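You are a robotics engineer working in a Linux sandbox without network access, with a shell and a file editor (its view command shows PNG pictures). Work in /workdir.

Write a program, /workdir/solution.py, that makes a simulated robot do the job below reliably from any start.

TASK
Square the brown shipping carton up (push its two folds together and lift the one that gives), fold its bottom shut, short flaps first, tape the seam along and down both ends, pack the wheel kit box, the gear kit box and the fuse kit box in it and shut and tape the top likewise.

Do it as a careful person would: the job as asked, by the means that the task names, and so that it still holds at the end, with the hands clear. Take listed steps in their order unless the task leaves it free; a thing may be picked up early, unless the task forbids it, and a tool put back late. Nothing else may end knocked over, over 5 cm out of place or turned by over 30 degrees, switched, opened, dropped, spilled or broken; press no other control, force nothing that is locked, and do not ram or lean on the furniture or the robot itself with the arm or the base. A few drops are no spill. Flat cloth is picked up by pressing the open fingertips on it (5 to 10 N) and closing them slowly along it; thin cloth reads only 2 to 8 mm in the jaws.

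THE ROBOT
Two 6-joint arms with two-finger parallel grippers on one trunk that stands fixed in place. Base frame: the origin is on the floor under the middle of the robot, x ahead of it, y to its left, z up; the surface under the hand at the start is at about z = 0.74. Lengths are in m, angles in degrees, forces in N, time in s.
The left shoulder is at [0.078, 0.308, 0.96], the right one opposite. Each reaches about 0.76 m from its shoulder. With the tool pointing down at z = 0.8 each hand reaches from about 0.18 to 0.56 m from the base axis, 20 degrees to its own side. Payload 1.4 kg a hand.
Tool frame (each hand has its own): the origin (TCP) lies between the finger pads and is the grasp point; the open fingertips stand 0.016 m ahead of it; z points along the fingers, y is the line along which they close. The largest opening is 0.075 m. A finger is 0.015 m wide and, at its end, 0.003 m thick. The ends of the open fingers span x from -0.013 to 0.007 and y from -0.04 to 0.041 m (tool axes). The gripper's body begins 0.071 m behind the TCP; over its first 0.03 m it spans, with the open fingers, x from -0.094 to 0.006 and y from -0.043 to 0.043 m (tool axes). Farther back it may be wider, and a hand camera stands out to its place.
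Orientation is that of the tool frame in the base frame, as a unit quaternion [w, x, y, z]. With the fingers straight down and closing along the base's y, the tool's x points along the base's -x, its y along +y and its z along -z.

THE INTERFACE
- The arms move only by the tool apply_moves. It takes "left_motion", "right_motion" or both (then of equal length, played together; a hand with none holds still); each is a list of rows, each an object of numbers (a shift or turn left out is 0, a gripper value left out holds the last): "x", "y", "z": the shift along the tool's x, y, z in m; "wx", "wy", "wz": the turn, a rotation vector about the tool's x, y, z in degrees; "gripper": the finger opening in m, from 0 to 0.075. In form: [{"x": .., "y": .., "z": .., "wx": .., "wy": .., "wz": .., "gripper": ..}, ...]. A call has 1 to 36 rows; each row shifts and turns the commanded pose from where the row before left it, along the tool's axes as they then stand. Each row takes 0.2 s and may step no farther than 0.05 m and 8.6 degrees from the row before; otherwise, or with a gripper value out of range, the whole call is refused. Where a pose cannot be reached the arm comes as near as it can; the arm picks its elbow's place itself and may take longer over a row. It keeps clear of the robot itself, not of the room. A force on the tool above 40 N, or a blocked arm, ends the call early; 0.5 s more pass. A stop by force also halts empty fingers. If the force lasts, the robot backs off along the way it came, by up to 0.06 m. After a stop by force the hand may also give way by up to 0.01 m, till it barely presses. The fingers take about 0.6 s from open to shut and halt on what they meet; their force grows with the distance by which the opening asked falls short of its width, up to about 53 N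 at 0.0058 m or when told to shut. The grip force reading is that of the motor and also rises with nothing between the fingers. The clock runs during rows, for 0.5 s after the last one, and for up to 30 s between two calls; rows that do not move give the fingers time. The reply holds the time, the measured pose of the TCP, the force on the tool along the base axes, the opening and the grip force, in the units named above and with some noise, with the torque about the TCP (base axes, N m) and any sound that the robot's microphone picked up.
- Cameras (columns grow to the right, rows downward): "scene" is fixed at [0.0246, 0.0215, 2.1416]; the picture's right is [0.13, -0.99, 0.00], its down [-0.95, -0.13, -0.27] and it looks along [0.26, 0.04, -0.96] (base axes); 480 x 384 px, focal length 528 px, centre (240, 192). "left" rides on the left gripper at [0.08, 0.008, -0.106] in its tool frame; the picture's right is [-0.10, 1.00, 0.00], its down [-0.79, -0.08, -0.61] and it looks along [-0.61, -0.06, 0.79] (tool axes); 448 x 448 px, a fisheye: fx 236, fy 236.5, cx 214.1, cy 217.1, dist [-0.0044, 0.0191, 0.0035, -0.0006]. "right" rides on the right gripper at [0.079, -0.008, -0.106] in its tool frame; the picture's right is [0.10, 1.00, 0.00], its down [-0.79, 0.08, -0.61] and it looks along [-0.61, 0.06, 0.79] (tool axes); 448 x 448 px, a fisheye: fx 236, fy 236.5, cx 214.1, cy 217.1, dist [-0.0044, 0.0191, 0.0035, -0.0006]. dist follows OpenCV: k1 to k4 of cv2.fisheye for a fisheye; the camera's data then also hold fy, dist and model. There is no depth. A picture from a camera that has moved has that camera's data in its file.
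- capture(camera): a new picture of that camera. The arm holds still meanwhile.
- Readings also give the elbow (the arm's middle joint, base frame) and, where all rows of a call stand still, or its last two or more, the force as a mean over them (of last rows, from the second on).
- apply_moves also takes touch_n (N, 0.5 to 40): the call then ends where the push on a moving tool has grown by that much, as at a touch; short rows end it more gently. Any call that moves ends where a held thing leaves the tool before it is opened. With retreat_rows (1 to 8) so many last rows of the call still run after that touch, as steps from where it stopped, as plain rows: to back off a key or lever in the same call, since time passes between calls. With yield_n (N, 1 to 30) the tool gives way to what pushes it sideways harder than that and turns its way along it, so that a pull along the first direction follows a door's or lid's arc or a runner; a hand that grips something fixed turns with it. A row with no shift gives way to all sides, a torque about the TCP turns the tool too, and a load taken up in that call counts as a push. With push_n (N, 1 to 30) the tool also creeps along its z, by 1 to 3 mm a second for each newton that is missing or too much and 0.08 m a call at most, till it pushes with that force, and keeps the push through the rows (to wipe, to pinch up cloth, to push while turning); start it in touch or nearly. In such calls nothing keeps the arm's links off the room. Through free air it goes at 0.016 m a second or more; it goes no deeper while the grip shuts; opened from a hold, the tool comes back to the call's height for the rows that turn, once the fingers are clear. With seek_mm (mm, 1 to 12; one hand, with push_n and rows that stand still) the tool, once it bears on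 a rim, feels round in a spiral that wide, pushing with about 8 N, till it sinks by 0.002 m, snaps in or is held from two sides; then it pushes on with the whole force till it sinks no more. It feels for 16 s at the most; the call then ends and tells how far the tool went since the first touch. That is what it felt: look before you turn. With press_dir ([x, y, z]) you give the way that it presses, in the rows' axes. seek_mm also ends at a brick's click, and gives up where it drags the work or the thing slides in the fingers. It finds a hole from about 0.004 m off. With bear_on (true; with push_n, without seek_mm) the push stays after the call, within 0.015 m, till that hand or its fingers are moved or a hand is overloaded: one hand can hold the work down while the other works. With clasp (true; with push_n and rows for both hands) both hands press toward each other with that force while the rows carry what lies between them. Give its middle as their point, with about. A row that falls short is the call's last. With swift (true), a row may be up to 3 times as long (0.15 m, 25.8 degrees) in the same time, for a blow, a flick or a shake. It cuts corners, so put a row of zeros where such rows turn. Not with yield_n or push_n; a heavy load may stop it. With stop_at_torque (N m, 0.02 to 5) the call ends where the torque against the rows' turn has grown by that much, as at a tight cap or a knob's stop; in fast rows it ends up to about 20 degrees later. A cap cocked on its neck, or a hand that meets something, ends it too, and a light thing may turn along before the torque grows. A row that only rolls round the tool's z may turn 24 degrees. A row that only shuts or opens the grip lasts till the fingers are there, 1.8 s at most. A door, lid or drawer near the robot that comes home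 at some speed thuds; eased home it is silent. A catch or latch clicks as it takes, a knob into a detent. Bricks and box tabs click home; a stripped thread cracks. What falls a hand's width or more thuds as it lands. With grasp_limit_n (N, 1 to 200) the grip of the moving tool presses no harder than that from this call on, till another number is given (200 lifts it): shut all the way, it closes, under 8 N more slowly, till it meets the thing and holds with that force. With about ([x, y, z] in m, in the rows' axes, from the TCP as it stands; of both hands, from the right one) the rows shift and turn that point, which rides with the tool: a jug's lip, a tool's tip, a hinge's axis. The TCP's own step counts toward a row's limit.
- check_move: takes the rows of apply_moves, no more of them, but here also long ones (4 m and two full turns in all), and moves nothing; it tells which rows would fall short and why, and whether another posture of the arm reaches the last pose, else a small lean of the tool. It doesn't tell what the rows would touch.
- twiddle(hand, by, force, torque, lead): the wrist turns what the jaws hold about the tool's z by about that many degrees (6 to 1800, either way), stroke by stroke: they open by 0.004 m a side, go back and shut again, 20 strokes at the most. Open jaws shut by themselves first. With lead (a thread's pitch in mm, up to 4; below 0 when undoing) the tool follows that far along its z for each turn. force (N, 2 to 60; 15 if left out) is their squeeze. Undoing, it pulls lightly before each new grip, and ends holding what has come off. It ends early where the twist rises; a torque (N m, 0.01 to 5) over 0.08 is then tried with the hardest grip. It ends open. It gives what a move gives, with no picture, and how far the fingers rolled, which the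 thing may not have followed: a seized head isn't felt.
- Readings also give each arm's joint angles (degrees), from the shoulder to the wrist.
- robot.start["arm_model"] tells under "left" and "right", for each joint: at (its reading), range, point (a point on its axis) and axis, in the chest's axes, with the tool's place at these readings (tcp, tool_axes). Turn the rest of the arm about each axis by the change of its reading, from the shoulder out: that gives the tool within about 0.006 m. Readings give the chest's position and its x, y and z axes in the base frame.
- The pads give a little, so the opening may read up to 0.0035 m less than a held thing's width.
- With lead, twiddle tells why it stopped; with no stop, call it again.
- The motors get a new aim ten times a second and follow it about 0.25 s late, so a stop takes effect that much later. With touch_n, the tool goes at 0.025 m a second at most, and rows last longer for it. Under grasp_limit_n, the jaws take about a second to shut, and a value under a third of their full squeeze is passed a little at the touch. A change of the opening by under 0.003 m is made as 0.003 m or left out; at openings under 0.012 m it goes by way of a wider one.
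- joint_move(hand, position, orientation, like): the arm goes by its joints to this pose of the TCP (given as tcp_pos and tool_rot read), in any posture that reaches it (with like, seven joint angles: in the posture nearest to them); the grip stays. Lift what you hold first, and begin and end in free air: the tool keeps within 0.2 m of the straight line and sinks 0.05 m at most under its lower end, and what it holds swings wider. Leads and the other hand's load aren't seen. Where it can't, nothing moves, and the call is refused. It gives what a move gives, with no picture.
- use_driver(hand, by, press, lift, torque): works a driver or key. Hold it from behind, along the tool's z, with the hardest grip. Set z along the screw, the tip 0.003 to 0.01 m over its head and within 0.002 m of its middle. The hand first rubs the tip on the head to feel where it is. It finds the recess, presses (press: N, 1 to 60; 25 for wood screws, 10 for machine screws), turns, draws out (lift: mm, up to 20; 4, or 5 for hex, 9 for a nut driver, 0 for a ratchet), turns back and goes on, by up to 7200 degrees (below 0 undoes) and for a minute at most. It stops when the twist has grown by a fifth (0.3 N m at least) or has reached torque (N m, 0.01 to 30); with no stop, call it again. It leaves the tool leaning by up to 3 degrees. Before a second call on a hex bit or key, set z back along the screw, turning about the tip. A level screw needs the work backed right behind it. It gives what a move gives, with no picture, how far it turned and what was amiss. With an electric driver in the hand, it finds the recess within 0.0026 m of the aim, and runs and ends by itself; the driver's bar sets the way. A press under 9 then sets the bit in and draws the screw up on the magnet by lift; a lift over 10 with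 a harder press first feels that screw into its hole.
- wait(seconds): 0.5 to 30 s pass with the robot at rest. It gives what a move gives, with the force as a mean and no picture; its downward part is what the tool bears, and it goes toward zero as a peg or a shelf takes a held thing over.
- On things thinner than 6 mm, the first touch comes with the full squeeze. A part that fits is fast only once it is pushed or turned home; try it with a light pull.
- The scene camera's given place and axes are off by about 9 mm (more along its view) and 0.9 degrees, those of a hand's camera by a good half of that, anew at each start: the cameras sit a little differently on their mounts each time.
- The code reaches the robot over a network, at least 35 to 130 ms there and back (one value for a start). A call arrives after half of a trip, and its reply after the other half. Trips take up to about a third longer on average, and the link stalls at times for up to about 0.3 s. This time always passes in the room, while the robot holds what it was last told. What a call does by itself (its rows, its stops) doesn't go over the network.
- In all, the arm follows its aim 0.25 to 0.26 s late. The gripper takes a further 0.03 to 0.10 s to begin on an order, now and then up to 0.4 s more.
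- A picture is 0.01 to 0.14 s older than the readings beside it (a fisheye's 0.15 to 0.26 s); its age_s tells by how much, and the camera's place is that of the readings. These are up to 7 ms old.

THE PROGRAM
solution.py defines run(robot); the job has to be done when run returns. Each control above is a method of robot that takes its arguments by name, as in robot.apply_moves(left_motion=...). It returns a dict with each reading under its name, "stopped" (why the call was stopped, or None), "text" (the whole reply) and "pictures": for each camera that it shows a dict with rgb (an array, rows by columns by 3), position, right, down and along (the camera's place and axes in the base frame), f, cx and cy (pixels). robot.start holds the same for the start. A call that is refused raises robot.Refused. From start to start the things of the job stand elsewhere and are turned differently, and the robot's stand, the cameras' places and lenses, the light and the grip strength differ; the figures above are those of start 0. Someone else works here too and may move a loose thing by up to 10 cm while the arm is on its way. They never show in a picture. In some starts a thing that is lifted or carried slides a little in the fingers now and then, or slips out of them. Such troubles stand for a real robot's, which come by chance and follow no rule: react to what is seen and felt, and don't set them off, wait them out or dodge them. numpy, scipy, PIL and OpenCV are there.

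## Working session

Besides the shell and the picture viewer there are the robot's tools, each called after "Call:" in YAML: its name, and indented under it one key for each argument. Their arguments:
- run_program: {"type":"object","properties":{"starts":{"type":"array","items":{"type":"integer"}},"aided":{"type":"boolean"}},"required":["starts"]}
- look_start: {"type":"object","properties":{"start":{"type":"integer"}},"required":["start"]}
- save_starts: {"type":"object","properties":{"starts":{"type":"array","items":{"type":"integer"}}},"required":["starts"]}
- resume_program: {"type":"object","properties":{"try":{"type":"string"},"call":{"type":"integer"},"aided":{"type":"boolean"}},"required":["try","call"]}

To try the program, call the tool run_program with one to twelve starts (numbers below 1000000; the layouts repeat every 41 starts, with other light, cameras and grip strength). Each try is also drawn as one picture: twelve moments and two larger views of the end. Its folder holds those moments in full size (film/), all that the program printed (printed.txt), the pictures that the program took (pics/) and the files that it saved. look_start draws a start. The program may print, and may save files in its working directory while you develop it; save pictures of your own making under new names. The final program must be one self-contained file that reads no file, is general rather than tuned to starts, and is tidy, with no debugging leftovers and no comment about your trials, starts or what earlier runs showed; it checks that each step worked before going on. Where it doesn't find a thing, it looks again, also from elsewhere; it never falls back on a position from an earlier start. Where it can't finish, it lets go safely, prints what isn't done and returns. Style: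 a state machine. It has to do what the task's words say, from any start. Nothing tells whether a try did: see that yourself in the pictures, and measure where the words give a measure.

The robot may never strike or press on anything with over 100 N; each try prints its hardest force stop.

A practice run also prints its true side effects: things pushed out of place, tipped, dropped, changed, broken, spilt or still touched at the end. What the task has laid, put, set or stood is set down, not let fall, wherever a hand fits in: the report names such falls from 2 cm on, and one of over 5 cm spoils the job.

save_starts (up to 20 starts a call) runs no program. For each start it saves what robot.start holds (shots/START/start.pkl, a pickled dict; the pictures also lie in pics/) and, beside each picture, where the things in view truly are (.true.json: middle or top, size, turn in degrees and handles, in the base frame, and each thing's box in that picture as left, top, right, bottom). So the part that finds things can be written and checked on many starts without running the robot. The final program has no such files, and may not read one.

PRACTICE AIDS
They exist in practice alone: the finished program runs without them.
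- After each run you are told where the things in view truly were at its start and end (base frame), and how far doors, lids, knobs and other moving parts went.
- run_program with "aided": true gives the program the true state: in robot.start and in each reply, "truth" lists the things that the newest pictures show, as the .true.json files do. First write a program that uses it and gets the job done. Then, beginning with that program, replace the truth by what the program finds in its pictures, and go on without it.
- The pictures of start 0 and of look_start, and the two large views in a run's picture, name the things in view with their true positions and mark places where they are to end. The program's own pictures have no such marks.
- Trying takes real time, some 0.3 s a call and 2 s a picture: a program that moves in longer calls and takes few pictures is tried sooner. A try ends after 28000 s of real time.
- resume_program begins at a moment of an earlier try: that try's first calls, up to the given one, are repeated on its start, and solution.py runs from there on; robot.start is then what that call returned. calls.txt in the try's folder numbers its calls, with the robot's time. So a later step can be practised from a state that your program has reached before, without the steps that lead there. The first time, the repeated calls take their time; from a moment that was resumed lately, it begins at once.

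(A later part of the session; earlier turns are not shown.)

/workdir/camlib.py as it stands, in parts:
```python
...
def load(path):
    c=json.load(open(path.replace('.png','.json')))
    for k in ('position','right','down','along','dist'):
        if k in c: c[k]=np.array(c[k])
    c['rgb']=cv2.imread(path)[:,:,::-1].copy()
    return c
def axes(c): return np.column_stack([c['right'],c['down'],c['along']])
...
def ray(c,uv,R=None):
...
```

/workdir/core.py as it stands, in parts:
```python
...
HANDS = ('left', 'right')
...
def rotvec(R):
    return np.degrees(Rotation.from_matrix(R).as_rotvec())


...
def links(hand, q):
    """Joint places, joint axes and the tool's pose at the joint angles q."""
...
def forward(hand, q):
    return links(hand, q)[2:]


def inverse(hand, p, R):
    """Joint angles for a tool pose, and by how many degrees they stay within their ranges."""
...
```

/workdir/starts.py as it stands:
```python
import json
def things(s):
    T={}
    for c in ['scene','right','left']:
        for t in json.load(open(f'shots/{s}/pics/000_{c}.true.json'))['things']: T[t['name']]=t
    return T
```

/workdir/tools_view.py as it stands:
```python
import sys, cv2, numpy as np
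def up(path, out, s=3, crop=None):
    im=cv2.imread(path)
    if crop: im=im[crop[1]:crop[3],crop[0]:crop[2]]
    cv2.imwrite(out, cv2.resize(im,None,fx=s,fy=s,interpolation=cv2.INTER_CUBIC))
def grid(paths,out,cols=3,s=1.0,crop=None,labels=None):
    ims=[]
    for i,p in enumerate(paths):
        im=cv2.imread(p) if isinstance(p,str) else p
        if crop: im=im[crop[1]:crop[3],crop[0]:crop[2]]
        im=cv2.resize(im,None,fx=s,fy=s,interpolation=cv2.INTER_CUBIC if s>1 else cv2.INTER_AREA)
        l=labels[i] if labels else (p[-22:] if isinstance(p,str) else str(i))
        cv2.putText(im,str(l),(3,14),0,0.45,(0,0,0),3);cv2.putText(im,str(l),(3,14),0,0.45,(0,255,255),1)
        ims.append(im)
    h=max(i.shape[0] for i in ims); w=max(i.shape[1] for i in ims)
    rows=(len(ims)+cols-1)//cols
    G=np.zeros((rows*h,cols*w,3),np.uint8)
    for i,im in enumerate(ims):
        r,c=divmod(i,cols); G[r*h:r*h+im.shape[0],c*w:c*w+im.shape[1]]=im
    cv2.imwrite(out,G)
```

View /workdir/v/a.png

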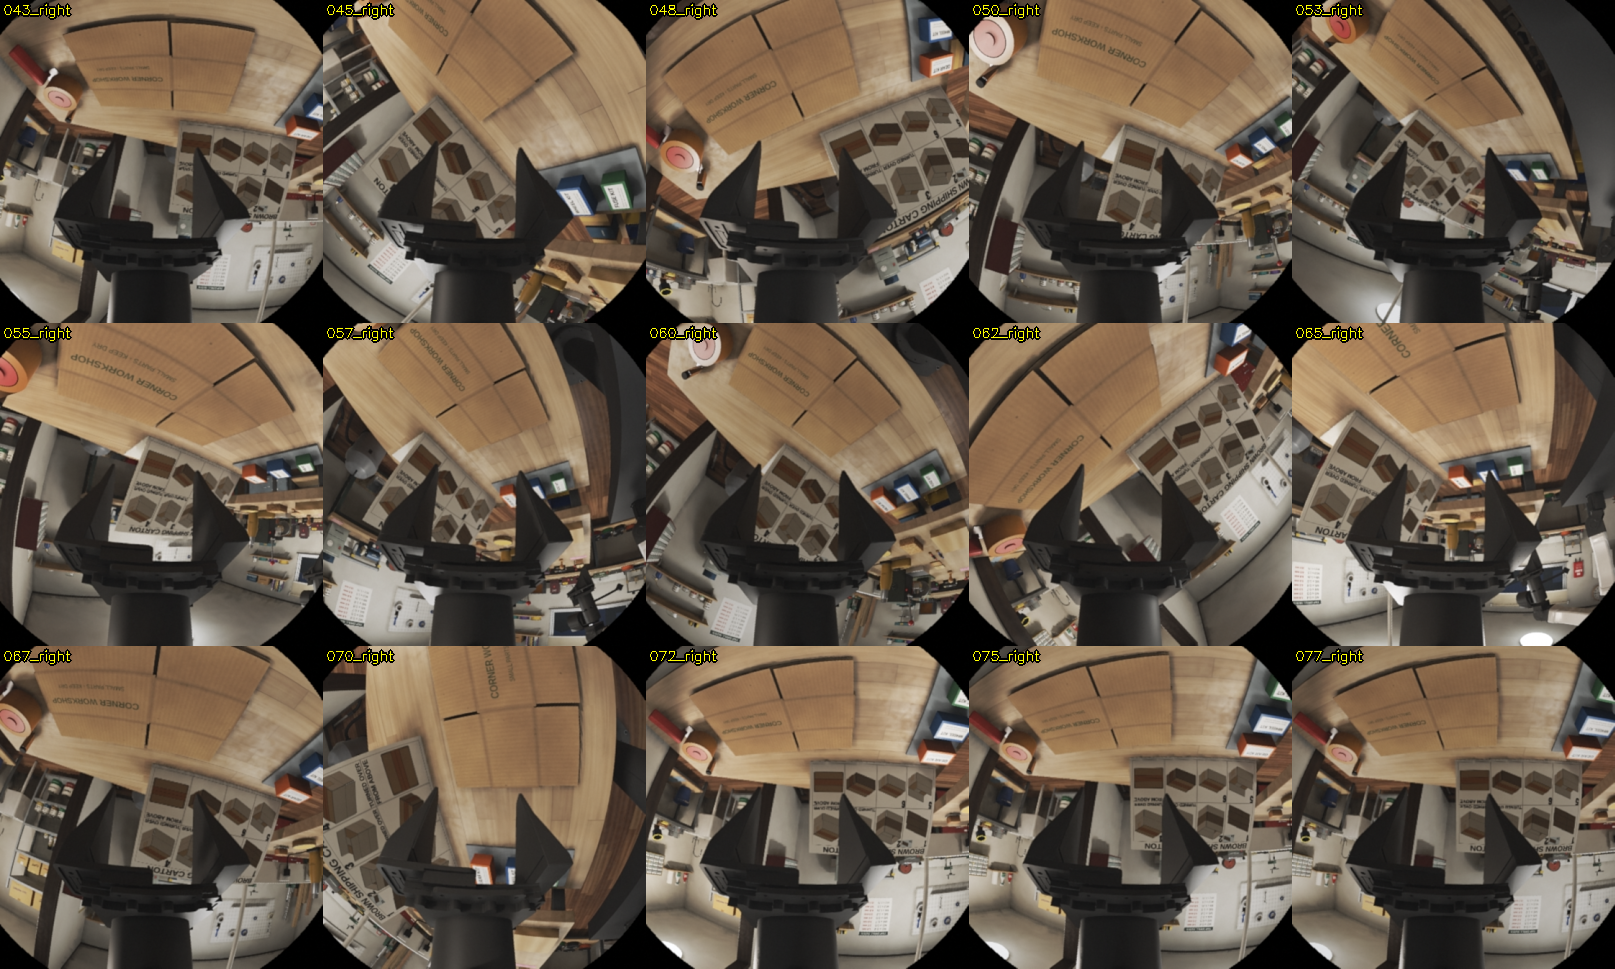

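```bash
cd /workdir; cat > t_ba.py <<'E'
import pickle, sys, itertools, time
from core import *
from camlib import ray, project, axes
from scipy.sparse import lil_matrix
def feats(pic):
    g=cv2.cvtColor(pic['rgb'],cv2.COLOR_RGB2GRAY); g=cv2.createCLAHE(2.0,(6,6)).apply(g)
    m=np.full(g.shape,255,np.uint8)
    if pic.get('model'):
        cv2.fillPoly(m,[np.array([[150,185],[175,185],[165,310],[260,310],[260,190],[285,190],[355,300],[330,360],[290,380],[290,448],[135,448],[135,380],[90,360],[65,305]])],0)
        yy,xx=np.mgrid[:448,:448]; m[np.hypot(xx-pic['cx'],yy-pic['cy'])>255]=0
    k,d=cv2.SIFT_create(1500,contrastThreshold=0.02).detectAndCompute(g,m)
    d=np.sqrt(d/d.sum(1,keepdims=True))
    return ray(pic,np.array([p.pt for p in k]),np.eye(3)),d
def run(D):
    P=[d['pic'] for d in D]; F=[feats(p) for p in P]; R0=[axes(p) for p in P]; T0=[np.array(p['position']) for p in P]
    M={}
    for i,j in itertools.combinations(range(len(P)),2):
        S=F[i][1]@F[j][1].T; a=S.argmax(1); top=np.partition(S,-2,axis=1)[:,-2:]
        ok=(S.argmax(0)[a]==np.arange(len(a)))&(np.sqrt(np.maximum(2-2*top[:,1],0))<0.8*np.sqrt(2-2*top[:,0]))
        I=np.nonzero(ok)[0]; J=a[I]
        if len(I)<20: continue
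        x,y=F[i][0][I],F[j][0][J]; good=(x[:,2]>0.4)&(y[:,2]>0.4)
        if good.sum()<20: continue
        I,J,x,y=I[good],J[good],x[good],y[good]
        E,m=cv2.findEssentialMat(x[:,:2]/x[:,2:],y[:,:2]/y[:,2:],np.eye(3),cv2.RANSAC,0.999,0.006)
        if m is not None and m.sum()>=15: M[i,j]=(I[m[:,0]>0],J[m[:,0]>0])
    par={}
    def root(a):
        while par.setdefault(a,a)!=a: a=par[a]
        return a
    for (i,j),(I,J) in M.items():
        for a,b in zip(I,J): par[root((i,a))]=root((j,b))
    tr={}
    for a in list(par): tr.setdefault(root(a),[]).append(a)
    tr=[t for t in tr.values() if len(t)>=3 and len({a[0] for a in t})==len(t)]
    ci=np.array([a[0] for t in tr for a in t]); pi=np.array([k for k,t in enumerate(tr) for a in t]); ob=np.array([F[a[0]][0][a[1]] for t in tr for a in t])
    R=np.array(R0); T=np.array(T0); n=len(P)
    def skew(v): return np.cross(v[:,None,:],-np.eye(3)[None])
    def tri():
        d=np.einsum('nij,nj->ni',R[ci],ob); A=np.eye(3)-d[:,:,None]*d[:,None,:]
        AA=np.zeros((len(tr),3,3)); b=np.zeros((len(tr),3)); np.add.at(AA,pi,A); np.add.at(b,pi,np.einsum('nij,nj->ni',A,T[ci]))
        dm=np.zeros((len(tr),3)); np.add.at(dm,pi,T[ci]+d); dm/=np.bincount(pi)[:,None]
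        return np.linalg.solve(AA+1e-2*np.eye(3),(b+1e-2*dm)[...,None])[...,0]
    Xp=tri()
    for it,sc in enumerate([0.05]*4+[0.02]*4+[0.008]*5+[0.003]*12):
        v=Xp[pi]-T[ci]; L=np.linalg.norm(v,axis=1); v/=L[:,None]; d=np.einsum('nij,nj->ni',R[ci],ob); r=v-d
        e=np.linalg.norm(r,axis=1); w=1/(1+(e/sc)**2)/sc**2
        Jp=(np.eye(3)-v[:,:,None]*v[:,None,:])/L[:,None,None]; Jc=np.concatenate([skew(d),-Jp],2)
        V=np.zeros((len(tr),3,3)); np.add.at(V,pi,w[:,None,None]*Jp.transpose(0,2,1)@Jp); V+=np.eye(3)*25
        U=np.zeros((n,6,6)); np.add.at(U,ci,w[:,None,None]*Jc.transpose(0,2,1)@Jc)
        Wm=np.zeros((n,6,len(tr),3)); Wm[ci,:,pi,:]=w[:,None,None]*Jc.transpose(0,2,1)@Jp
        gp=np.zeros((len(tr),3)); np.add.at(gp,pi,w[:,None]*np.einsum('nij,ni->nj',Jp,r))
        gc=np.zeros((n,6)); np.add.at(gc,ci,w[:,None]*np.einsum('nij,ni->nj',Jc,r))
        H=np.zeros((6*n,6*n))
        for k in range(n):
            pw=np.r_[[1/0.08**2]*3,[1/0.012**2]*3]
            H[6*k:6*k+6,6*k:6*k+6]=U[k]+np.diag(pw); gc[k]+=pw*np.r_[np.radians(rotvec(R[k]@R0[k].T)),T[k]-T0[k]]
        Vi=np.linalg.inv(V); Wm=Wm.reshape(6*n,len(tr),3); WV=np.einsum('apj,pjk->apk',Wm,Vi).reshape(6*n,-1); Wm=Wm.reshape(6*n,-1)
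        dx=-np.linalg.solve(H-WV@Wm.T,gc.ravel()-WV@gp.ravel()); dp=-np.einsum('pij,pj->pi',Vi,gp+(Wm.T@dx).reshape(-1,3))
        dx=dx.reshape(n,6); R=Rotation.from_rotvec(dx[:,:3]).as_matrix()@R; T=T+dx[:,3:]; Xp=Xp+dp
    print('tracks',len(tr),'obs',len(ci),'median err deg %.3f'%np.degrees(np.median(e)),'inl %.2f'%(e<0.008).mean())
    return R,T,Xp,np.bincount(ci[e<0.008],minlength=n),np.bincount(pi[e<0.008],minlength=len(tr))
if __name__=='__main__':
  for s in sys.argv[1:]:
    D=pickle.load(open('runs/044_start%s/data.pkl'%s,'rb')); t=time.time(); R,T,Xp,cnt,pc=run(D); print('%.0f s'%(time.time()-t))
    pickle.dump((R,T,Xp,cnt,pc),open('/tmp/ba%s.pkl'%s,'wb'))
    if s==sys.argv[1]:
      for d,r,t,c in zip(D,R,T,cnt):
        p=d['pic']; print(d['h'][0],d['tag'],c,'rot',np.round(rotvec(r@axes(p).T),1),'pos',np.round(1000*(t-p['position'])))
E
python3 t_ba.py 32 25 14
```

```text
tracks 1968 obs 9779 median err deg 0.064 inl 0.93
29 s
s s 145 rot [ 0.5 -0.4 -0.4] pos [  2.   5. -26.]
l p 275 rot [-0.  -0.3  3. ] pos [12.  5. -4.]
l p 280 rot [-1.3 -0.7  3.6] pos [ 9. -9.  1.]
l p 250 rot [-0.9 -0.5  2.6] pos [15. -0.  0.]
l p 176 rot [1.4 2.3 2.7] pos [ -8. -18.  11.]
l p 313 rot [-0.2 -0.1  2.8] pos [ 8. -8. -5.]
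l p 128 rot [0.3 2.6 3.1] pos [-7. -2.  2.]
l p 219 rot [-1.3 -0.8  3. ] pos [  4. -10. -10.]
l p 241 rot [ 0.1 -0.4  2.9] pos [  4. -12.   0.]
l p 151 rot [-1.1  0.3  2.9] pos [  9. -11.   2.]
l p 138 rot [0.8 1.  3.7] pos [-13.   1.   2.]
l p 244 rot [0.6 0.1 2.5] pos [  1. -10.   2.]
l p 193 rot [1.1 0.2 3. ] pos [ 11. -13.  -0.]
l p 353 rot [1.  2.3 3.1] pos [ -7. -11.  12.]
l back4 318 rot [1.  2.  2.6] pos [ -7. -13.  11.]
l back-4 360 rot [0.7 1.7 2.7] pos [ -5. -11.  12.]
r p 435 rot [-0.6  0.8  1.1] pos [-4. 10. -2.]
r p 286 rot [-0.9  0.6 -0.1] pos [-0. -1.  3.]
r p 398 rot [-0.1  0.1  0.8] pos [-10.  13.   1.]
r p 292 rot [ 0.8  0.7 -0.2] pos [-10.  12.   0.]
r p 191 rot [-0.9  0.1  1. ] pos [ 5.  8. -4.]
r p 197 rot [-0.2  0.8  0.1] pos [-7. 14. -1.]
r p 276 rot [ 0.8 -0.6  0.4] pos [-0.  8. -2.]
r p 285 rot [0.3 0.6 1.4] pos [-3.  6. -1.]
r p 339 rot [-0.8  1.2  0.8] pos [-7. 17. -1.]
r p 234 rot [ 0.5 -0.3 -0.2] pos [-1.  5.  0.]
r p 356 rot [-0.5  0.7  1.7] pos [-6.  5.  2.]
r p 244 rot [-0.2  0.3 -0.2] pos [-1.  1.  6.]
r p 589 rot [-1.2  0.4  1.1] pos [-3.  6. -3.]
r back4 581 rot [-1.2  0.2  0.5] pos [-5.  8. -5.]
r back-4 584 rot [-0.8  0.4  0.5] pos [-3.  7. -3.]
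tracks 1881 obs 8871 median err deg 0.067 inl 0.92
32 s
tracks 1873 obs 8637 median err deg 0.063 inl 0.93
42 s
```

```bash
cd /workdir; cat > t_fit.py <<'E'
import pickle, sys
from core import *
from camlib import axes
def gravity(h,q):
    pts,ax,p,R=links(h,q)
    masses=[((pts[1]+pts[2])/2,1.3,2),((pts[2]+pts[3])/2,1.0,3),((pts[3]+pts[4])/2,0.45,4),(pts[4]+R@[0,0,0.02],0.35,5),(pts[4]+R@[0.012,0,0.07],0.75,6)]
    return np.array([sum(ax[j]@np.cross(c-pts[j],-9.81*m*Z) for c,m,n in masses if n>j) for j in range(6)])
data=[]
for s in (32,25,14):
    D=pickle.load(open('runs/044_start%s/data.pkl'%s,'rb')); R,T,Xp,cnt,pc=pickle.load(open('/tmp/ba%s.pkl'%s,'rb')); L=[]; prev={}
    for d,r,t in zip(D[1:],R[1:],T[1:]):
        h=d['h']; rd=d['reading']; w,x,y,z=rd[h+'_tool_rot']; Rt=Rotation.from_quat([x,y,z,w]).as_matrix(); p=np.array(rd[h+'_tcp_pos'])
        q=inverse(h,p,Rt)[0]; dq=np.sign(q-prev.get(h,q)) if d['tag']=='p' else -np.sign(int(d['tag'][4:]))*np.ones(6); prev[h]=q
        L.append(dict(h=h,q=q,dq=dq,Rc=Rt.T@axes(d['pic']),tc=Rt.T@(d['pic']['position']-p),R=r,T=t,tau=gravity(h,q)))
    data.append(L)
def fit(grav,back,sign):
    def res(x,full=False):
        c,b,sg=x[:6]*grav,x[6:12]*back,x[12:18]*sign; out=[]; pri=[x[:18]/5]
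        for k,L in enumerate(data):
            y=x[18+31*k:49+31*k]; G=Rotation.from_rotvec(np.radians(y[:3])).as_matrix()
            for o in L:
                a=y[7:19] if o['h']=='left' else y[19:31]
                p,Rt=forward(o['h'],o['q']+a[:6]+c*o['tau']+b*o['dq']+sg*np.tanh(o['tau']/0.1))
                Rc=Rt@Rotation.from_rotvec(np.radians(a[6:9])).as_matrix()@o['Rc']; tc=p+Rt@(o['tc']+a[9:]/1000)
                out.append(np.r_[rotvec(G@o['R']@Rc.T),1000*((1+y[6]/100)*G@(o['T']-[0.3,0,1])+[0.3,0,1]+y[3:6]/1000-tc)])
            pri+=[y[:7]/50]+[np.r_[a[:6]/1.5,a[6:9]/0.35,a[9:]/3] for a in (y[7:19],y[19:31])]
        out=np.array(out)
        return out if full else np.concatenate([(out/[.15,.15,.15,1.2,1.2,1.2]).ravel()]+pri)
    f=optimize.least_squares(res,np.zeros(18+93),max_nfev=4); o=res(f.x,True)
    print('grav',grav,'back',back,'sign',sign,'rms rot',o[:,:3].std(0).round(2),'pos',o[:,3:].std(0).round(1)); print(' c',(f.x[:6]*grav).round(2),'b',(f.x[6:12]*back).round(2),'s',(f.x[12:18]*sign).round(2))
    return f.x
for m in ((0,0,0),(1,1,1)): x=fit(*m)
for k in range(3):
    y=x[18+31*k:49+31*k]; print('gauge',y[:7].round(1)); print('  L',y[7:19].round(1)); print('  R',y[19:31].round(1))
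print(np.array([o['tau'] for o in data[0]]).round(2)[:6])
E
time python3 t_fit.py
```

```text
grav 0 back 0 sign 0 rms rot [0.43 0.43 0.5 ] pos [4.1 4.2 3.2]
 c [0. 0. 0. 0. 0. 0.] b [0. 0. 0. 0. 0. 0.] s [0. 0. 0. 0. 0. 0.]
grav 1 back 1 sign 1 rms rot [0.37 0.32 0.29] pos [4.1 4.  3. ]
 c [ 0.   -0.01 -0.13  0.63 -0.18 -0.03] b [-0.21 -0.1  -0.05 -0.2  -0.24 -0.4 ] s [-0.    0.37  0.08  0.08  0.06 -0.32]
gauge [-0.2  0.3  0.4 -0.1 -0.  -0.1  1.8]
  L [ 0.1  0.2 -0.3 -0.1  0.9  2.3 -0.2  0.1 -1.3 -0.6 -0.5  0.3]
  R [ 0.7  0.1  0.4  0.5 -0.3 -0.   0.2 -0.3 -0.4  0.2  0.2 -0.1]
gauge [-0.   0.2 -0.1  0.3 -0.1  0.1  1.7]
  L [ 0.4 -0.1  0.1 -0.8  0.2  1.6  0.4  0.1 -0.7 -0.2 -0.4  0.3]
  R [ 0.1 -0.2 -0.3 -0.3 -0.8  1.5  0.3 -0.1  0.9 -0.2  0.2 -0. ]
gauge [-0.   0.4 -0.1 -0.1  0.3 -0.3  1.3]
  L [ 0.2  0.9 -0.1  1.4 -0.1 -0.7 -0.3  0.4  0.4 -0.6  0.1  0. ]
  R [ 1.6 -0.5  0.2  0.1  2.  -0.2  0.1 -0.2 -0.5  0.1  0.2 -0.1]
[[ 0.00e+00  7.71e+00  5.56e+00  5.00e-01  7.00e-02 -3.00e-02]
 [ 0.00e+00  8.60e+00  5.65e+00  6.30e-01 -1.00e-01  0.00e+00]
 [ 0.00e+00  7.77e+00  5.67e+00  6.50e-01 -1.30e-01 -1.00e-02]
 [ 0.00e+00  1.01e+01  5.24e+00  1.70e-01  3.70e-01 -3.00e-02]
 [ 0.00e+00  9.61e+00  5.17e+00  4.80e-01  7.00e-02 -2.00e-02]
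 [ 0.00e+00  8.23e+00  5.69e+00  1.05e+00  9.00e-02  2.00e-02]]
real	0m17.606s
user	0m17.990s
sys	0m0.197s
```

```bash
cd /workdir; cat >> t_fit.py <<'E'
print('per arm, own gauge')
def armfit(L,mode):
    def res(x,full=False):
        G=Rotation.from_rotvec(np.radians(x[:3])).as_matrix(); a=x[7:19]; out=[]
        for o in L:
            p,Rt=forward(o['h'],o['q']+a[:6]+x[19:25]*o['tau']*mode[0]+x[25:31]*o['dq']*mode[1]+x[31:37]*np.tanh(o['tau']/0.1)*mode[2])
            Rc=Rt@Rotation.from_rotvec(np.radians(a[6:9])).as_matrix()@o['Rc']; tc=p+Rt@(o['tc']+a[9:]/1000)
            out.append(np.r_[rotvec(G@o['R']@Rc.T),1000*((1+x[6]/100)*G@(o['T']-[0.3,0,1])+[0.3,0,1]+x[3:6]/1000-tc)])
        out=np.array(out)
        return out if full else np.r_[(out/[.15,.15,.15,1.2,1.2,1.2]).ravel(),x[:7]/50,a[:6]/1.5,a[6:9]/0.35,a[9:]/3,x[19:]/1]
    f=optimize.least_squares(res,np.zeros(37),x_scale='jac'); o=res(f.x,True); return f.x,o
for L in data:
  for h in HANDS:
    A=[o for o in L if o['h']==h]
    for mode in ((0,0,0),(1,1,1)):
        x,o=armfit(A,mode); print(h,mode,o[:,:3].std(0).round(2),o[:,3:].std(0).round(1),'sc %.1f'%x[6],'off',x[7:13].round(1),'m',x[13:19].round(1))
    print('      c',x[19:25].round(2),'b',x[25:31].round(2),'s',x[31:37].round(2))
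E
sed -i 's/^for m in ((0,0,0),(1,1,1)): x=fit.*/x=np.zeros(111)/' t_fit.py; python3 t_fit.py | sed -n '/per arm/,$p'
```

```text
per arm, own gauge
left (0, 0, 0) [0.31 0.31 0.43] [0.5 0.9 1. ] sc 5.7 off [-0.1 -1.   0.8 -0.3  0.8  3.8] m [-0.1  0.  -0.1 -4.9 -3.1  2.8]
left (1, 1, 1) [0.13 0.15 0.18] [0.6 0.4 0.8] sc 5.6 off [-0.1 -0.1  0.4  0.7  0.5  4.1] m [-0.1 -0.1 -0.1 -4.5 -3.3  4.6]
      c [ 0.    0.05 -0.1   0.83  1.11  0.05] b [-0.16 -0.04  0.06 -0.13 -0.25 -0.36] s [-0.   -0.05  0.19 -0.8  -0.02  0.51]
right (0, 0, 0) [0.32 0.43 0.61] [0.9 0.9 1.2] sc 4.4 off [-0.   0.1  1.3  0.1 -0.5 -0.9] m [ 0.2 -0.3 -0.   9.3 -1.8 -4.9]
right (1, 1, 1) [0.18 0.23 0.3 ] [0.8 0.4 0.5] sc 4.4 off [-0.   0.2  2.3  1.6 -0.6 -1. ] m [ 0.1 -0.3 -0.   9.5 -1.6 -3.7]
      c [ 0.    0.06 -0.48  1.26 -0.35  0.04] b [-0.19 -0.13  0.03 -0.25 -0.26 -0.48] s [ 0.    0.15  1.03 -1.24  0.42  0.05]
left (0, 0, 0) [0.31 0.31 0.39] [0.6 0.9 0.9] sc 3.7 off [-0.  -0.3  1.2 -2.1 -0.3  2. ] m [ 0.7  0.4 -0.1 -4.9 -2.1  4.1]
left (1, 1, 1) [0.14 0.13 0.18] [0.7 0.6 0.7] sc 3.7 off [-0.   0.2  1.1 -0.6 -0.5  2.2] m [ 0.7  0.3 -0.1 -4.3 -2.3  5.9]
      c [ 0.    0.05 -0.2   1.05  1.04  0.05] b [-0.11 -0.03  0.05 -0.13 -0.23 -0.33] s [-0.    0.09  0.48 -1.36 -0.03  0.55]
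right (0, 0, 0) [0.26 0.29 0.4 ] [0.4 0.6 0.8] sc 3.3 off [ 0.  -0.3  0.3 -1.3 -0.8  2.2] m [ 0.6 -0.3  0.2 -2.4 -2.  -0.5]
right (1, 1, 1) [0.12 0.17 0.19] [0.5 0.4 0.4] sc 3.3 off [ 0.  -0.1  1.  -0.  -0.9  2.2] m [ 0.6 -0.2  0.2 -2.4 -1.8  0.3]
      c [ 0.    0.06 -0.25  0.9  -0.04  0.03] b [-0.16 -0.11  0.01 -0.13 -0.23 -0.3 ] s [-0.    0.    0.45 -1.14  0.29  0.17]
left (0, 0, 0) [0.39 0.46 0.55] [1.1 1.1 1.2] sc 6.7 off [-0.  -0.7  1.3  2.   0.1 -2.9] m [ 0.2  0.   0.  -2.4  4.1 -7.5]
left (1, 1, 1) [0.17 0.22 0.23] [0.9 0.7 1. ] sc 6.5 off [-0.   0.1  1.8  2.5 -0.2 -2.6] m [ 0.2 -0.1  0.  -1.8  3.7 -5.6]
      c [ 0.    0.05 -0.46  0.94  1.47  0.05] b [-0.15 -0.03  0.09 -0.26 -0.29 -0.53] s [ 0.    0.06  0.79  0.14 -0.15  0.49]
right (0, 0, 0) [0.23 0.3  0.46] [0.5 0.9 0.7] sc 5.5 off [ 0.  -0.3  1.3 -1.6  2.3  0.7] m [-0.1  0.  -0.   4.4  1.9 -6.2]
right (1, 1, 1) [0.13 0.17 0.19] [0.4 0.6 0.4] sc 5.4 off [ 0.  -0.   1.6 -0.4  2.3  0.7] m [-0.1  0.1 -0.   4.2  2.1 -5.4]
      c [-0.    0.03 -0.22  0.83 -0.15  0.05] b [-0.2  -0.05 -0.02 -0.17 -0.22 -0.34] s [-0.    0.15  0.71 -1.16  0.36  0.21]
```

```bash
cd /workdir; python3 - <<'E'
s=open('t_fit.py').read()
s=s[:s.index("print('per arm")].replace("max_nfev=4","x_scale='jac',max_nfev=12").replace("x=np.zeros(111)","for m in ((0,0,0),(0,1,0),(1,1,0),(1,1,1)): x=fit(*m)").replace("print(np.array([o['tau'] for o in data[0]]).round(2)[:6])","")
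open('t_fit.py','w').write(s)
E
time python3 t_fit.py
```

```text
grav 0 back 0 sign 0 rms rot [0.31 0.36 0.48] pos [0.8 0.9 1.1]
 c [0. 0. 0. 0. 0. 0.] b [0. 0. 0. 0. 0. 0.] s [0. 0. 0. 0. 0. 0.]
grav 0 back 1 sign 0 rms rot [0.22 0.26 0.25] pos [0.7 0.7 0.9]
 c [0. 0. 0. 0. 0. 0.] b [-0.16 -0.04  0.02 -0.25 -0.29 -0.39] s [ 0.  0. -0.  0. -0.  0.]
grav 1 back 1 sign 0 rms rot [0.18 0.22 0.24] pos [0.8 0.7 0.7]
 c [ 0.    0.07 -0.36  1.02  1.06  2.18] b [-0.15 -0.06  0.03 -0.17 -0.26 -0.37] s [ 0.  0.  0. -0. -0.  0.]
grav 1 back 1 sign 1 rms rot [0.16 0.2  0.24] pos [0.7 0.7 0.8]
 c [ 0.    0.06 -0.56  1.27  0.89 -0.19] b [-0.15 -0.06  0.02 -0.17 -0.25 -0.38] s [ 0.   -0.25  3.64 -1.37  0.03  0.36]
gauge [-0.4  1.2  0.1 -8.5 -8.2 -3.9  4.7]
  L [ 0.5 -0.4  0.2  0.7  0.4  4.  -0.1 -0.1 -0.1 -4.9 -3.1  5.5]
  R [-0.4  0.   0.   1.9 -0.6 -1.1  0.2 -0.4 -0.  10.  -2.  -5.5]
gauge [-0.4  0.6 -0.4  3.  -2.3 -5.   3.1]
  L [-0.1 -0.4  0.6 -1.  -0.3  1.9  0.8  0.2 -0.  -4.7 -2.4  6. ]
  R [-0.4  0.  -0.8  0.4 -1.   2.   0.5 -0.2  0.2 -2.4 -2.   0.2]
gauge [ 0.5  0.9 -0.5 -5.2 13.8 -2.   6.1]
  L [-1.2  0.3  0.3  3.1 -0.2 -2.7  0.1 -0.1  0.  -1.9  3.8 -4.4]
  R [ 2.4  0.  -0.1  0.3  2.3  0.6 -0.2  0.1 -0.   5.1  2.1 -8. ]
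real	1m33.459s
user	1m38.016s
sys	0m0.124s
```

```bash
cd /workdir
grep -h ">>" runs/*/log.txt | sed 's/[0-9.-]\+/N/g' | sort | uniq -c | sort -rn | cut -c1-420 | head -14
```

```text
     21    >> ['heard: rip']
     11    >> ['stops so far: N, the hardest at N N']
      8    >> ['stops so far: N, the hardest at N N', 'stopped in row N (right hand): the force on the tool passed its limit at N N (the readings are from after the stop); the commanded pose is now the measured one']
      5    >> ['heard: snap']
      3    >> ['right hand out of reach, approached as far as the arm can: row N (row N: joint N at its end (N is at the shoulder); short by N m and N degrees)']
      2    >> ['heard: rip, rip']
      1    >> ['stops so far: N', 'stopped in row N (right hand): the arm was blocked; the commanded pose is now the measured one']
      1    >> ['left hand out of reach, approached as far as the arm can: row N (row N: joint N at its end (N is at the shoulder); short by N m and N degrees)']
      1    >> ['heard: thud, thud, thud']
      1    >> ['heard: thud']
      1    >> ['heard: snap, rip']
      1    >> ['heard: rip, rip, rip, rip, rip']
      1    >> ['heard: rip, rip, rip, rip']
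      1    >> ['heard: rip, rip, rip']
```

```bash
cd /workdir; mkdir -p src; cat > src/a_arms.py <<'E'
import itertools
import math

import cv2
import numpy as np
from scipy import ndimage, optimize
from scipy.spatial.transform import Rotation

# ---------------------------------------------------------------- geometry

X, Y, Z = np.eye(3)
DOWN = np.diag([-1.0, 1.0, -1.0])


def unit(v):
    v = np.asarray(v, float)
    return v / np.linalg.norm(v, axis=-1, keepdims=True)


def turned(degrees):
    return cv2.Rodrigues(np.radians(np.asarray(degrees, float)))[0]


def rot(axis, degrees):
    return turned(unit(axis) * degrees)


def rotvec(R):
    return np.degrees(Rotation.from_matrix(R).as_rotvec())


def sin(degrees):
    return math.sin(math.radians(degrees))


def cos(degrees):
    return math.cos(math.radians(degrees))


def heading(degrees):
    return np.array([cos(degrees), sin(degrees), 0.0])


def azimuth(v):
    return math.degrees(math.atan2(v[1], v[0]))


def wrap(degrees, period=360):
    return (degrees + period / 2) % period - period / 2


def down(yaw=0.0, pitch=0.0, side=0.0):
    """Fingers down, then leaning to the left by side and forward by pitch, then turned by yaw."""
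    return rot(Z, yaw) @ rot(Y, -pitch) @ rot(X, side) @ DOWN


class Pose:
    """A place and an orientation; as a goal of the tool, also the wrench (about the TCP) that it is to bear there."""

    def __init__(self, p, R, wrench=None):
        self.p, self.R = np.asarray(p, float), R
        self.wrench = np.zeros(6) if wrench is None else wrench

    def __matmul__(self, other):
        return Pose(self.at(other.p), self.R @ other.R)

    def inverse(self):
        return Pose(-self.p @ self.R, self.R.T)

    def at(self, local):
        return self.p + np.asarray(local, float) @ self.R.T

    def local(self, points):
        return (points - self.p) @ self.R

    def loaded(self, point, force):
        return Pose(self.p, self.R, self.wrench + np.r_[force, np.cross(point - self.p, force)])

    def shifted(self, by):
        return Pose(self.p + by, self.R, self.wrench)

    def free(self):
        return Pose(self.p, self.R)

    def toward(self, other, t):
        return Pose(self.p + t * (other.p - self.p), self.R @ turned(t * rotvec(self.R.T @ other.R)),
                    self.wrench + t * (other.wrench - self.wrench))


class Trouble(Exception):
    """A step did not go as planned."""


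# ---------------------------------------------------------------- the arms

HANDS = ('left', 'right')
SIDE = {'left': 1, 'right': -1}
TIP = (0, 0, 0.016)
JOINT_RANGE = np.array([[-148, 148], [-88, 118], [24, 175], [-88, 88], [2, 178], [-118, 118]], float)
UPPER_ARM, FOREARM, FOREARM_BEND, WRIST = 0.264, 0.25224, 13.76, 0.0738
HAND = np.array([0.044, 0.0, 0.1667])
HAND_WEIGHT, HAND_CENTRE = 12.0, (-0.035, 0, -0.125)
SOFTNESS = np.degrees(1 / np.array([70.0, 68.0, 65.0, 13.0, 12.0, 10.0]))  # of the motors, degrees per N m
GIVE = np.array([0.07, 0.07, 0.07, 1.0, 1.0, 1.0])  # behind the motors, unseen in the readings
FRICTION = np.array([0.36, 0.95, 0.95, 1.05, 0.85, 0.82])  # degrees by which a moving joint trails
PLAY = np.array([0.15, 0.05, 0.0, 0.2, 0.26, 0.38])
SAG = np.array([0.0, 0.0, 0.25, 0.0, 0.0, 0.0])


def shoulder(hand):
    return np.array([0.06, 0.3 * SIDE[hand], 0.96])


def links(hand, q):
    """Joint places, joint axes and the tool's pose at the joint angles q."""
    s = -SIDE[hand]
    R = rot(Z, s * q[0])
    across = R[:, 1]
    points = [shoulder(hand), shoulder(hand) + 0.02 * R[:, 0]]
    for angle, bend, length in zip(q[1:4], (0, FOREARM_BEND, 0), (UPPER_ARM, FOREARM, WRIST)):
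        R = R @ rot(Y, angle)
        points.append(points[-1] + length * R @ [-sin(bend), 0, cos(bend)])
    tool = R @ rot(X, s * (q[4] - 90)) @ rot(Z, s * q[5])
    axes = [s * Z, across, across, across, s * R[:, 0], s * tool[:, 2]]
    return np.array(points + points[-1:]), np.array(axes), Pose(points[-1] + tool @ HAND, tool)


def forward(hand, q):
    return links(hand, q)[2]


def inverse(hand, pose):
    """Joint angles for a tool pose, and by how many degrees they stay within their ranges."""
    s = -SIDE[hand]
    w = pose.at(-HAND) - shoulder(hand)
    yaw = azimuth(w)
    pitch, a, b = Rotation.from_matrix(rot(Z, -yaw) @ pose.R).as_euler('YXZ', degrees=True)
    if pitch < -30:
        pitch += 360
    out = math.hypot(w[0], w[1]) - 0.02 - WRIST * sin(pitch)
    up = w[2] - WRIST * cos(pitch)
    span = math.hypot(out, up)
    bend = math.acos(np.clip((span ** 2 - UPPER_ARM ** 2 - FOREARM ** 2) / (2 * UPPER_ARM * FOREARM), -1, 1))
    lift = math.atan2(out, up) - math.atan2(FOREARM * math.sin(bend), UPPER_ARM + FOREARM * math.cos(bend))
    q = np.array([s * yaw, math.degrees(lift), math.degrees(bend) + FOREARM_BEND, 0.0, 90 + s * a, s * b])
    q[3] = pitch - q[1] - q[2]
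    margin = min((q - JOINT_RANGE[:, 0]).min(), (JOINT_RANGE[:, 1] - q).min(), (UPPER_ARM + FOREARM - span) * 1000)
    return q, margin


def bending(hand, q, wrench):
    """By how many degrees a load on the tool turns each motor, and how far each joint gives besides."""
    points, axes, tool = links(hand, q)
    load = np.cross(axes, tool.p - points) @ wrench[:3] + axes @ wrench[3:]
    weight = -HAND_WEIGHT * np.cross(axes, tool.at(HAND_CENTRE) - points)[:, 2]
    return SOFTNESS * load, GIVE * (load + weight)


def touch(point, R, local=TIP, force=(0, 0, 0)):
    """The goal at which the tool's own point `local` lies at `point` and bears `force` there."""
    point = np.asarray(point, float)
    return Pose(point - R @ np.asarray(local, float), R).loaded(point, np.asarray(force, float))
E
cat > src/c_calib.py <<'E'

# ---------------------------------------------------------------- pictures

class View:
    """A hand camera's picture, the joint angles that it was taken at, and the camera's pose."""

    def __init__(self, picture, hand, q):
        self.rgb, self.hand, self.q, self.pose = picture['rgb'], hand, q, None
        self.focal, self.centre = np.array([picture['f'], picture['fy']]), np.array([picture['cx'], picture['cy']])
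        self.angles = np.linspace(0, 1.5, 400)
        self.radii = self.angles * np.polyval(np.r_[picture['dist'][::-1], 1], self.angles ** 2)

    def rays(self, pixels):
        """Directions in the camera's own axes."""
        v = (np.asarray(pixels, float) - self.centre) / self.focal
        radius = np.maximum(np.linalg.norm(v, axis=-1, keepdims=True), 1e-9)
        angle = np.interp(radius, self.radii, self.angles)
        return np.concatenate([v / radius * np.sin(angle), np.cos(angle)], -1)

    def project(self, points, pose=None):
        v = (pose or self.pose).local(points)
        off = np.maximum(np.hypot(v[..., 0], v[..., 1]), 1e-9)
        radius = np.interp(np.arctan2(off, v[..., 2]), self.angles, self.radii)
        return self.centre + self.focal * v[..., :2] * (radius / off)[..., None]

    def clear(self):
        """Mask of the pixels that show neither the gripper nor the lens's rim."""
        mask = np.zeros(self.rgb.shape[:2], np.uint8)
        cv2.circle(mask, tuple(map(int, self.centre)), 250, 1, -1)
        gripper = [(140, 175), (182, 175), (178, 300), (255, 300), (255, 175), (298, 175), (365, 295), (335, 370),
                   (295, 385), (295, 448), (130, 448), (130, 385), (85, 365), (55, 295)]
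        return cv2.fillPoly(mask, [np.array(gripper)], 0)

    def features(self):
        grey = cv2.createCLAHE(2.0, (6, 6)).apply(cv2.cvtColor(self.rgb, cv2.COLOR_RGB2GRAY))
        spots, marks = cv2.SIFT_create(1500, contrastThreshold=0.02).detectAndCompute(grey, self.clear())
        return self.rays([spot.pt for spot in spots]), np.sqrt(marks / marks.sum(1, keepdims=True))


def camera_pose(hand, q, mount, errors):
    """The camera's pose, given the errors of the joints' zeros (6), of its mount's turn (3) and of its place (3)."""
    return forward(hand, q + errors[:6]) @ Pose(mount.p + errors[9:], mount.R @ turned(errors[6:9]))


def matches(views):
    """Spots of the room that two views share: the views' numbers and the ray in each."""
    found, out = [view.features() for view in views], []
    for i, j in itertools.combinations(range(len(views)), 2):
        likeness = found[i][1] @ found[j][1].T
        best = likeness.argmax(1)
        second, first = np.partition(likeness, -2, axis=1)[:, -2:].T
        good = (likeness.argmax(0)[best] == np.arange(len(best))) & (1 - first < 0.6 * (1 - second))
        out.append((np.full(good.sum(), i), np.full(good.sum(), j), found[i][0][good], found[j][0][best[good]]))
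    return [np.concatenate(column) for column in zip(*out)]


def calibrate(views, mounts):
    """The errors of both arms (see camera_pose) with which all views agree best, and the share of spots that agree."""
    i, j, a, b = matches(views)
    n, rows = len(views), np.arange(len(i))
    spread = np.r_[np.tile([1.0, 0.6, 0.6, 1.5, 1.5, 2.5] + [0.4] * 3 + [0.004] * 3, 2),
                   np.tile([0.2] * 3 + [0.0007] * 3, n)]
    x = np.zeros(len(spread))
    for scale in np.geomspace(0.08, 0.002, 12).tolist() + [0.002] * 4:
        R, p, chain = np.zeros((n, 3, 3)), np.zeros((n, 3)), np.c_[np.zeros((6 * n, 24)), np.eye(6 * n)]
        for k, view in enumerate(views):
            first = 12 * HANDS.index(view.hand)
            errors, slack = x[first:first + 12], x[24 + 6 * k:30 + 6 * k]
            pose = camera_pose(view.hand, view.q, mounts[view.hand], errors)
            R[k], p[k] = turned(slack[:3]) @ pose.R, pose.p + slack[3:]
            for m, step in enumerate(1e-3 * np.eye(12)):
                other = camera_pose(view.hand, view.q, mounts[view.hand], errors + step)
                chain[6 * k:6 * k + 6, first + m] = 1e3 * np.r_[rotvec(other.R @ pose.R.T), other.p - pose.p]
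        u, v, base = np.einsum('nij,nj->ni', R[i], a), np.einsum('nij,nj->ni', R[j], b), p[j] - p[i]
        normal = np.cross(u, v)
        size = np.sqrt((np.cross(base, u) ** 2 + np.cross(base, v) ** 2).sum(1))
        miss = (base * normal).sum(1) / size
        shift = normal / size[:, None] - base * (miss / (base ** 2).sum(1))[:, None]
        slope = np.zeros((len(i), n, 6))
        slope[rows, i] = np.c_[np.radians(np.cross(u, np.cross(v, base))) / size[:, None], -shift]
        slope[rows, j] = np.c_[np.radians(np.cross(v, np.cross(base, u))) / size[:, None], shift]
        weight = 1 / (scale * (1 + (miss / scale) ** 2))
        slope = slope.reshape(len(i), -1) * weight[:, None]
        x -= np.linalg.solve(chain.T @ (slope.T @ slope) @ chain + np.diag(spread ** -2),
                             chain.T @ (slope.T @ (miss * weight)) + x / spread ** 2)
    calibrate.slack = x[24:].reshape(n, 6)
    return {hand: x[12 * k:12 * k + 12] for k, hand in enumerate(HANDS)}, np.mean(np.abs(miss) < 0.004)
E
cat > t_cal2.py <<'E'
import pickle, sys, time
exec(open('src/a_arms.py').read()); exec(open('src/c_calib.py').read())
def load(s):
    D=pickle.load(open('runs/044_start%s/data.pkl'%s,'rb')); V=[]; prev={}; M={}
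    for d in D[1:]:
        h=d['h']; rd=d['reading']; w,x,y,z=rd[h+'_tool_rot']; T=Pose(rd[h+'_tcp_pos'],Rotation.from_quat([x,y,z,w]).as_matrix()); p=d['pic']
        q=inverse(h,T)[0]; dq=np.sign(q-prev.get(h,q)); prev[h]=q
        if d['tag']!='p': continue
        M[h]=T.inverse()@Pose(p['position'],Rotation.from_matrix(np.c_[p['right'],p['down'],p['along']]).as_matrix())
        V.append(View(p,h,q-PLAY*dq+bending(h,q,np.zeros(6))[1]))
    return V,M
WORK=dict(left=[Pose([0.42,0.0,0.77],down(0,0,-35)),Pose([0.4,-0.06,0.93],down(-50,42)),Pose([0.45,0.18,0.77],down(-90,0))],right=[Pose([0.42,-0.3,0.77],down()),Pose([0.36,-0.15,0.93],down(35,45)),Pose([0.42,-0.22,0.92],down(90,35))])
if __name__=='__main__':
  for s in (32,25,14):
    V,M=load(s); L=[v for v in V if v.hand=='left']; Rr=[v for v in V if v.hand=='right']
    for name,S in (('all',V),('first7',L[:7]+Rr[:7]),('last6',L[7:]+Rr[7:])):
        t=time.time(); E,share=calibrate(S,M)
        print(s,name,'%.0fs %.2f'%(time.time()-t,share),'slack',calibrate.slack[:,:3].std().round(2),*[(E[h][:6]).round(1) for h in HANDS],' tips',*[(1000*(forward(h,inverse(h,G)[0]+E[h][:6]).p-G.p)).round().astype(int) for h in HANDS for G in WORK[h][:2]])
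E
python3 t_cal2.py
```

```text
32 all 5s 0.67 slack 0.21 [ 0.4  0.1 -0.3  0.1  0.4  4.1] [-0.6  0.2  0.   0.8 -0.8 -1.4]  tips [ 0 -5  2] [-3 -4  1] [-4 -2 -1] [-2 -3 -3]
32 first7 2s 0.66 slack 0.19 [ 0.4 -0.2 -0.1  0.2  0.6  4.1] [-0.5  0.3  0.1  0.6 -1.1 -1.3]  tips [ 0 -4  2] [-3 -3  2] [-4 -1 -1] [-2 -2 -3]
32 last6 2s 0.64 slack 0.18 [ 0.5  0.4  0.  -0.4 -0.   4.4] [-0.6  0.3  0.   1.  -0.7 -1.5]  tips [-2 -6 -1] [-5 -6 -2] [-5 -3 -1] [-2 -4 -4]
25 all 5s 0.66 slack 0.21 [-0.4 -0.   0.1 -1.5 -0.3  2.1] [-0.4  0.4 -0.7 -0.8 -1.   1.9]  tips [ 6 -2  2] [ 4 -3  3] [ 7  2 -1] [4 4 5]
25 first7 2s 0.66 slack 0.19 [-0.3 -0.4  0.2 -1.5 -0.2  1.9] [-0.4  0.2 -0.6 -0.9 -1.2  1.9]  tips [ 6 -2  4] [ 3 -3  5] [7 2 0] [4 5 5]
25 last6 1s 0.63 slack 0.16 [-0.2  0.3  0.  -1.6 -0.8  2.6] [-0.4  0.5 -0.5 -0.6 -0.9  1.9]  tips [ 4 -4  1] [ 2 -5  1] [ 5  1 -2] [3 3 3]
14 all 5s 0.63 slack 0.19 [-1.2  0.6 -0.1  2.5 -0.3 -2.2] [ 2.   0.3 -0.3 -0.7  2.2  0.1]  tips [-3 13 -5] [ 2 14 -9] [ 4  7 -1] [1 7 2]
14 first7 2s 0.63 slack 0.19 [-1.1  0.6 -0.1  2.4 -0.1 -2.2] [ 2.   0.2 -0.1 -0.9  1.9  0. ]  tips [-3 13 -6] [ 2 14 -9] [ 4  7 -1] [0 7 2]
14 last6 2s 0.61 slack 0.14 [-1.2  0.8 -0.1  2.3 -0.4 -2.3] [ 2.2  0.2 -0.1 -0.7  2.2  0.3]  tips [-4 13 -7] [  2  14 -11] [ 2  8 -2] [-1  7  0]
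```

```bash
cd /workdir; cat > /tmp/a.py <<'E'
exec(open('/workdir/t_cal2.py').read().split("if __name__")[0])
from starts import things
from tools_view import grid
def top(v,z,x0,x1,y0,y1,res):
    xs=np.arange(x1,x0,-res); ys=np.arange(y1,y0,-res)
    P=np.stack(list(np.meshgrid(xs,ys,indexing='ij'))+[np.full((len(xs),len(ys)),z)],-1)
    uv=v.project(P).astype(np.float32)
    return cv2.remap(v.rgb,uv[...,0],uv[...,1],cv2.INTER_CUBIC).astype(float),cv2.remap(v.clear(),uv[...,0],uv[...,1],cv2.INTER_NEAREST)>0
out=[]
for s in (32,25,14):
    V,M=load(s); E,_=calibrate(V,M)
    for v in V: v.pose=camera_pose(v.hand,v.q,M[v.hand],E[v.hand])
    pickle.dump([(v.pose.p,v.pose.R) for v in V],open('/tmp/poses%d.pkl'%s,'wb'))
    T=things(s); c=T['brown shipping carton']; x1,y1,res=0.68,0.26,0.0008
    I=[top(v,0.749,0.24,x1,-0.75,y1,res) for v in V]
    A=np.array([np.where(m[...,None],i,np.nan) for i,m in I]); im=np.nan_to_num(np.nanmedian(A,0)).clip(0,255).astype(np.uint8)[...,::-1].copy()
    u=heading(c['yaw']); w=np.cross(Z,u); C=np.array(c['centre'])
    for a,b in itertools.product((-0.11,0.04,0.26),(-0.125,0.125)):
        P=C+a*u+b*w; cv2.drawMarker(im,(int(round((y1-P[1])/res)),int(round((x1-P[0])/res))),(255,0,0),cv2.MARKER_CROSS,9,1)
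    out.append(im)
grid(out,'v/a.png',1,1,None,[32,25,14])
E
python3 /tmp/a.py 2>&1 | grep -v -i warn | tail -3
```

```text
(no output)
```

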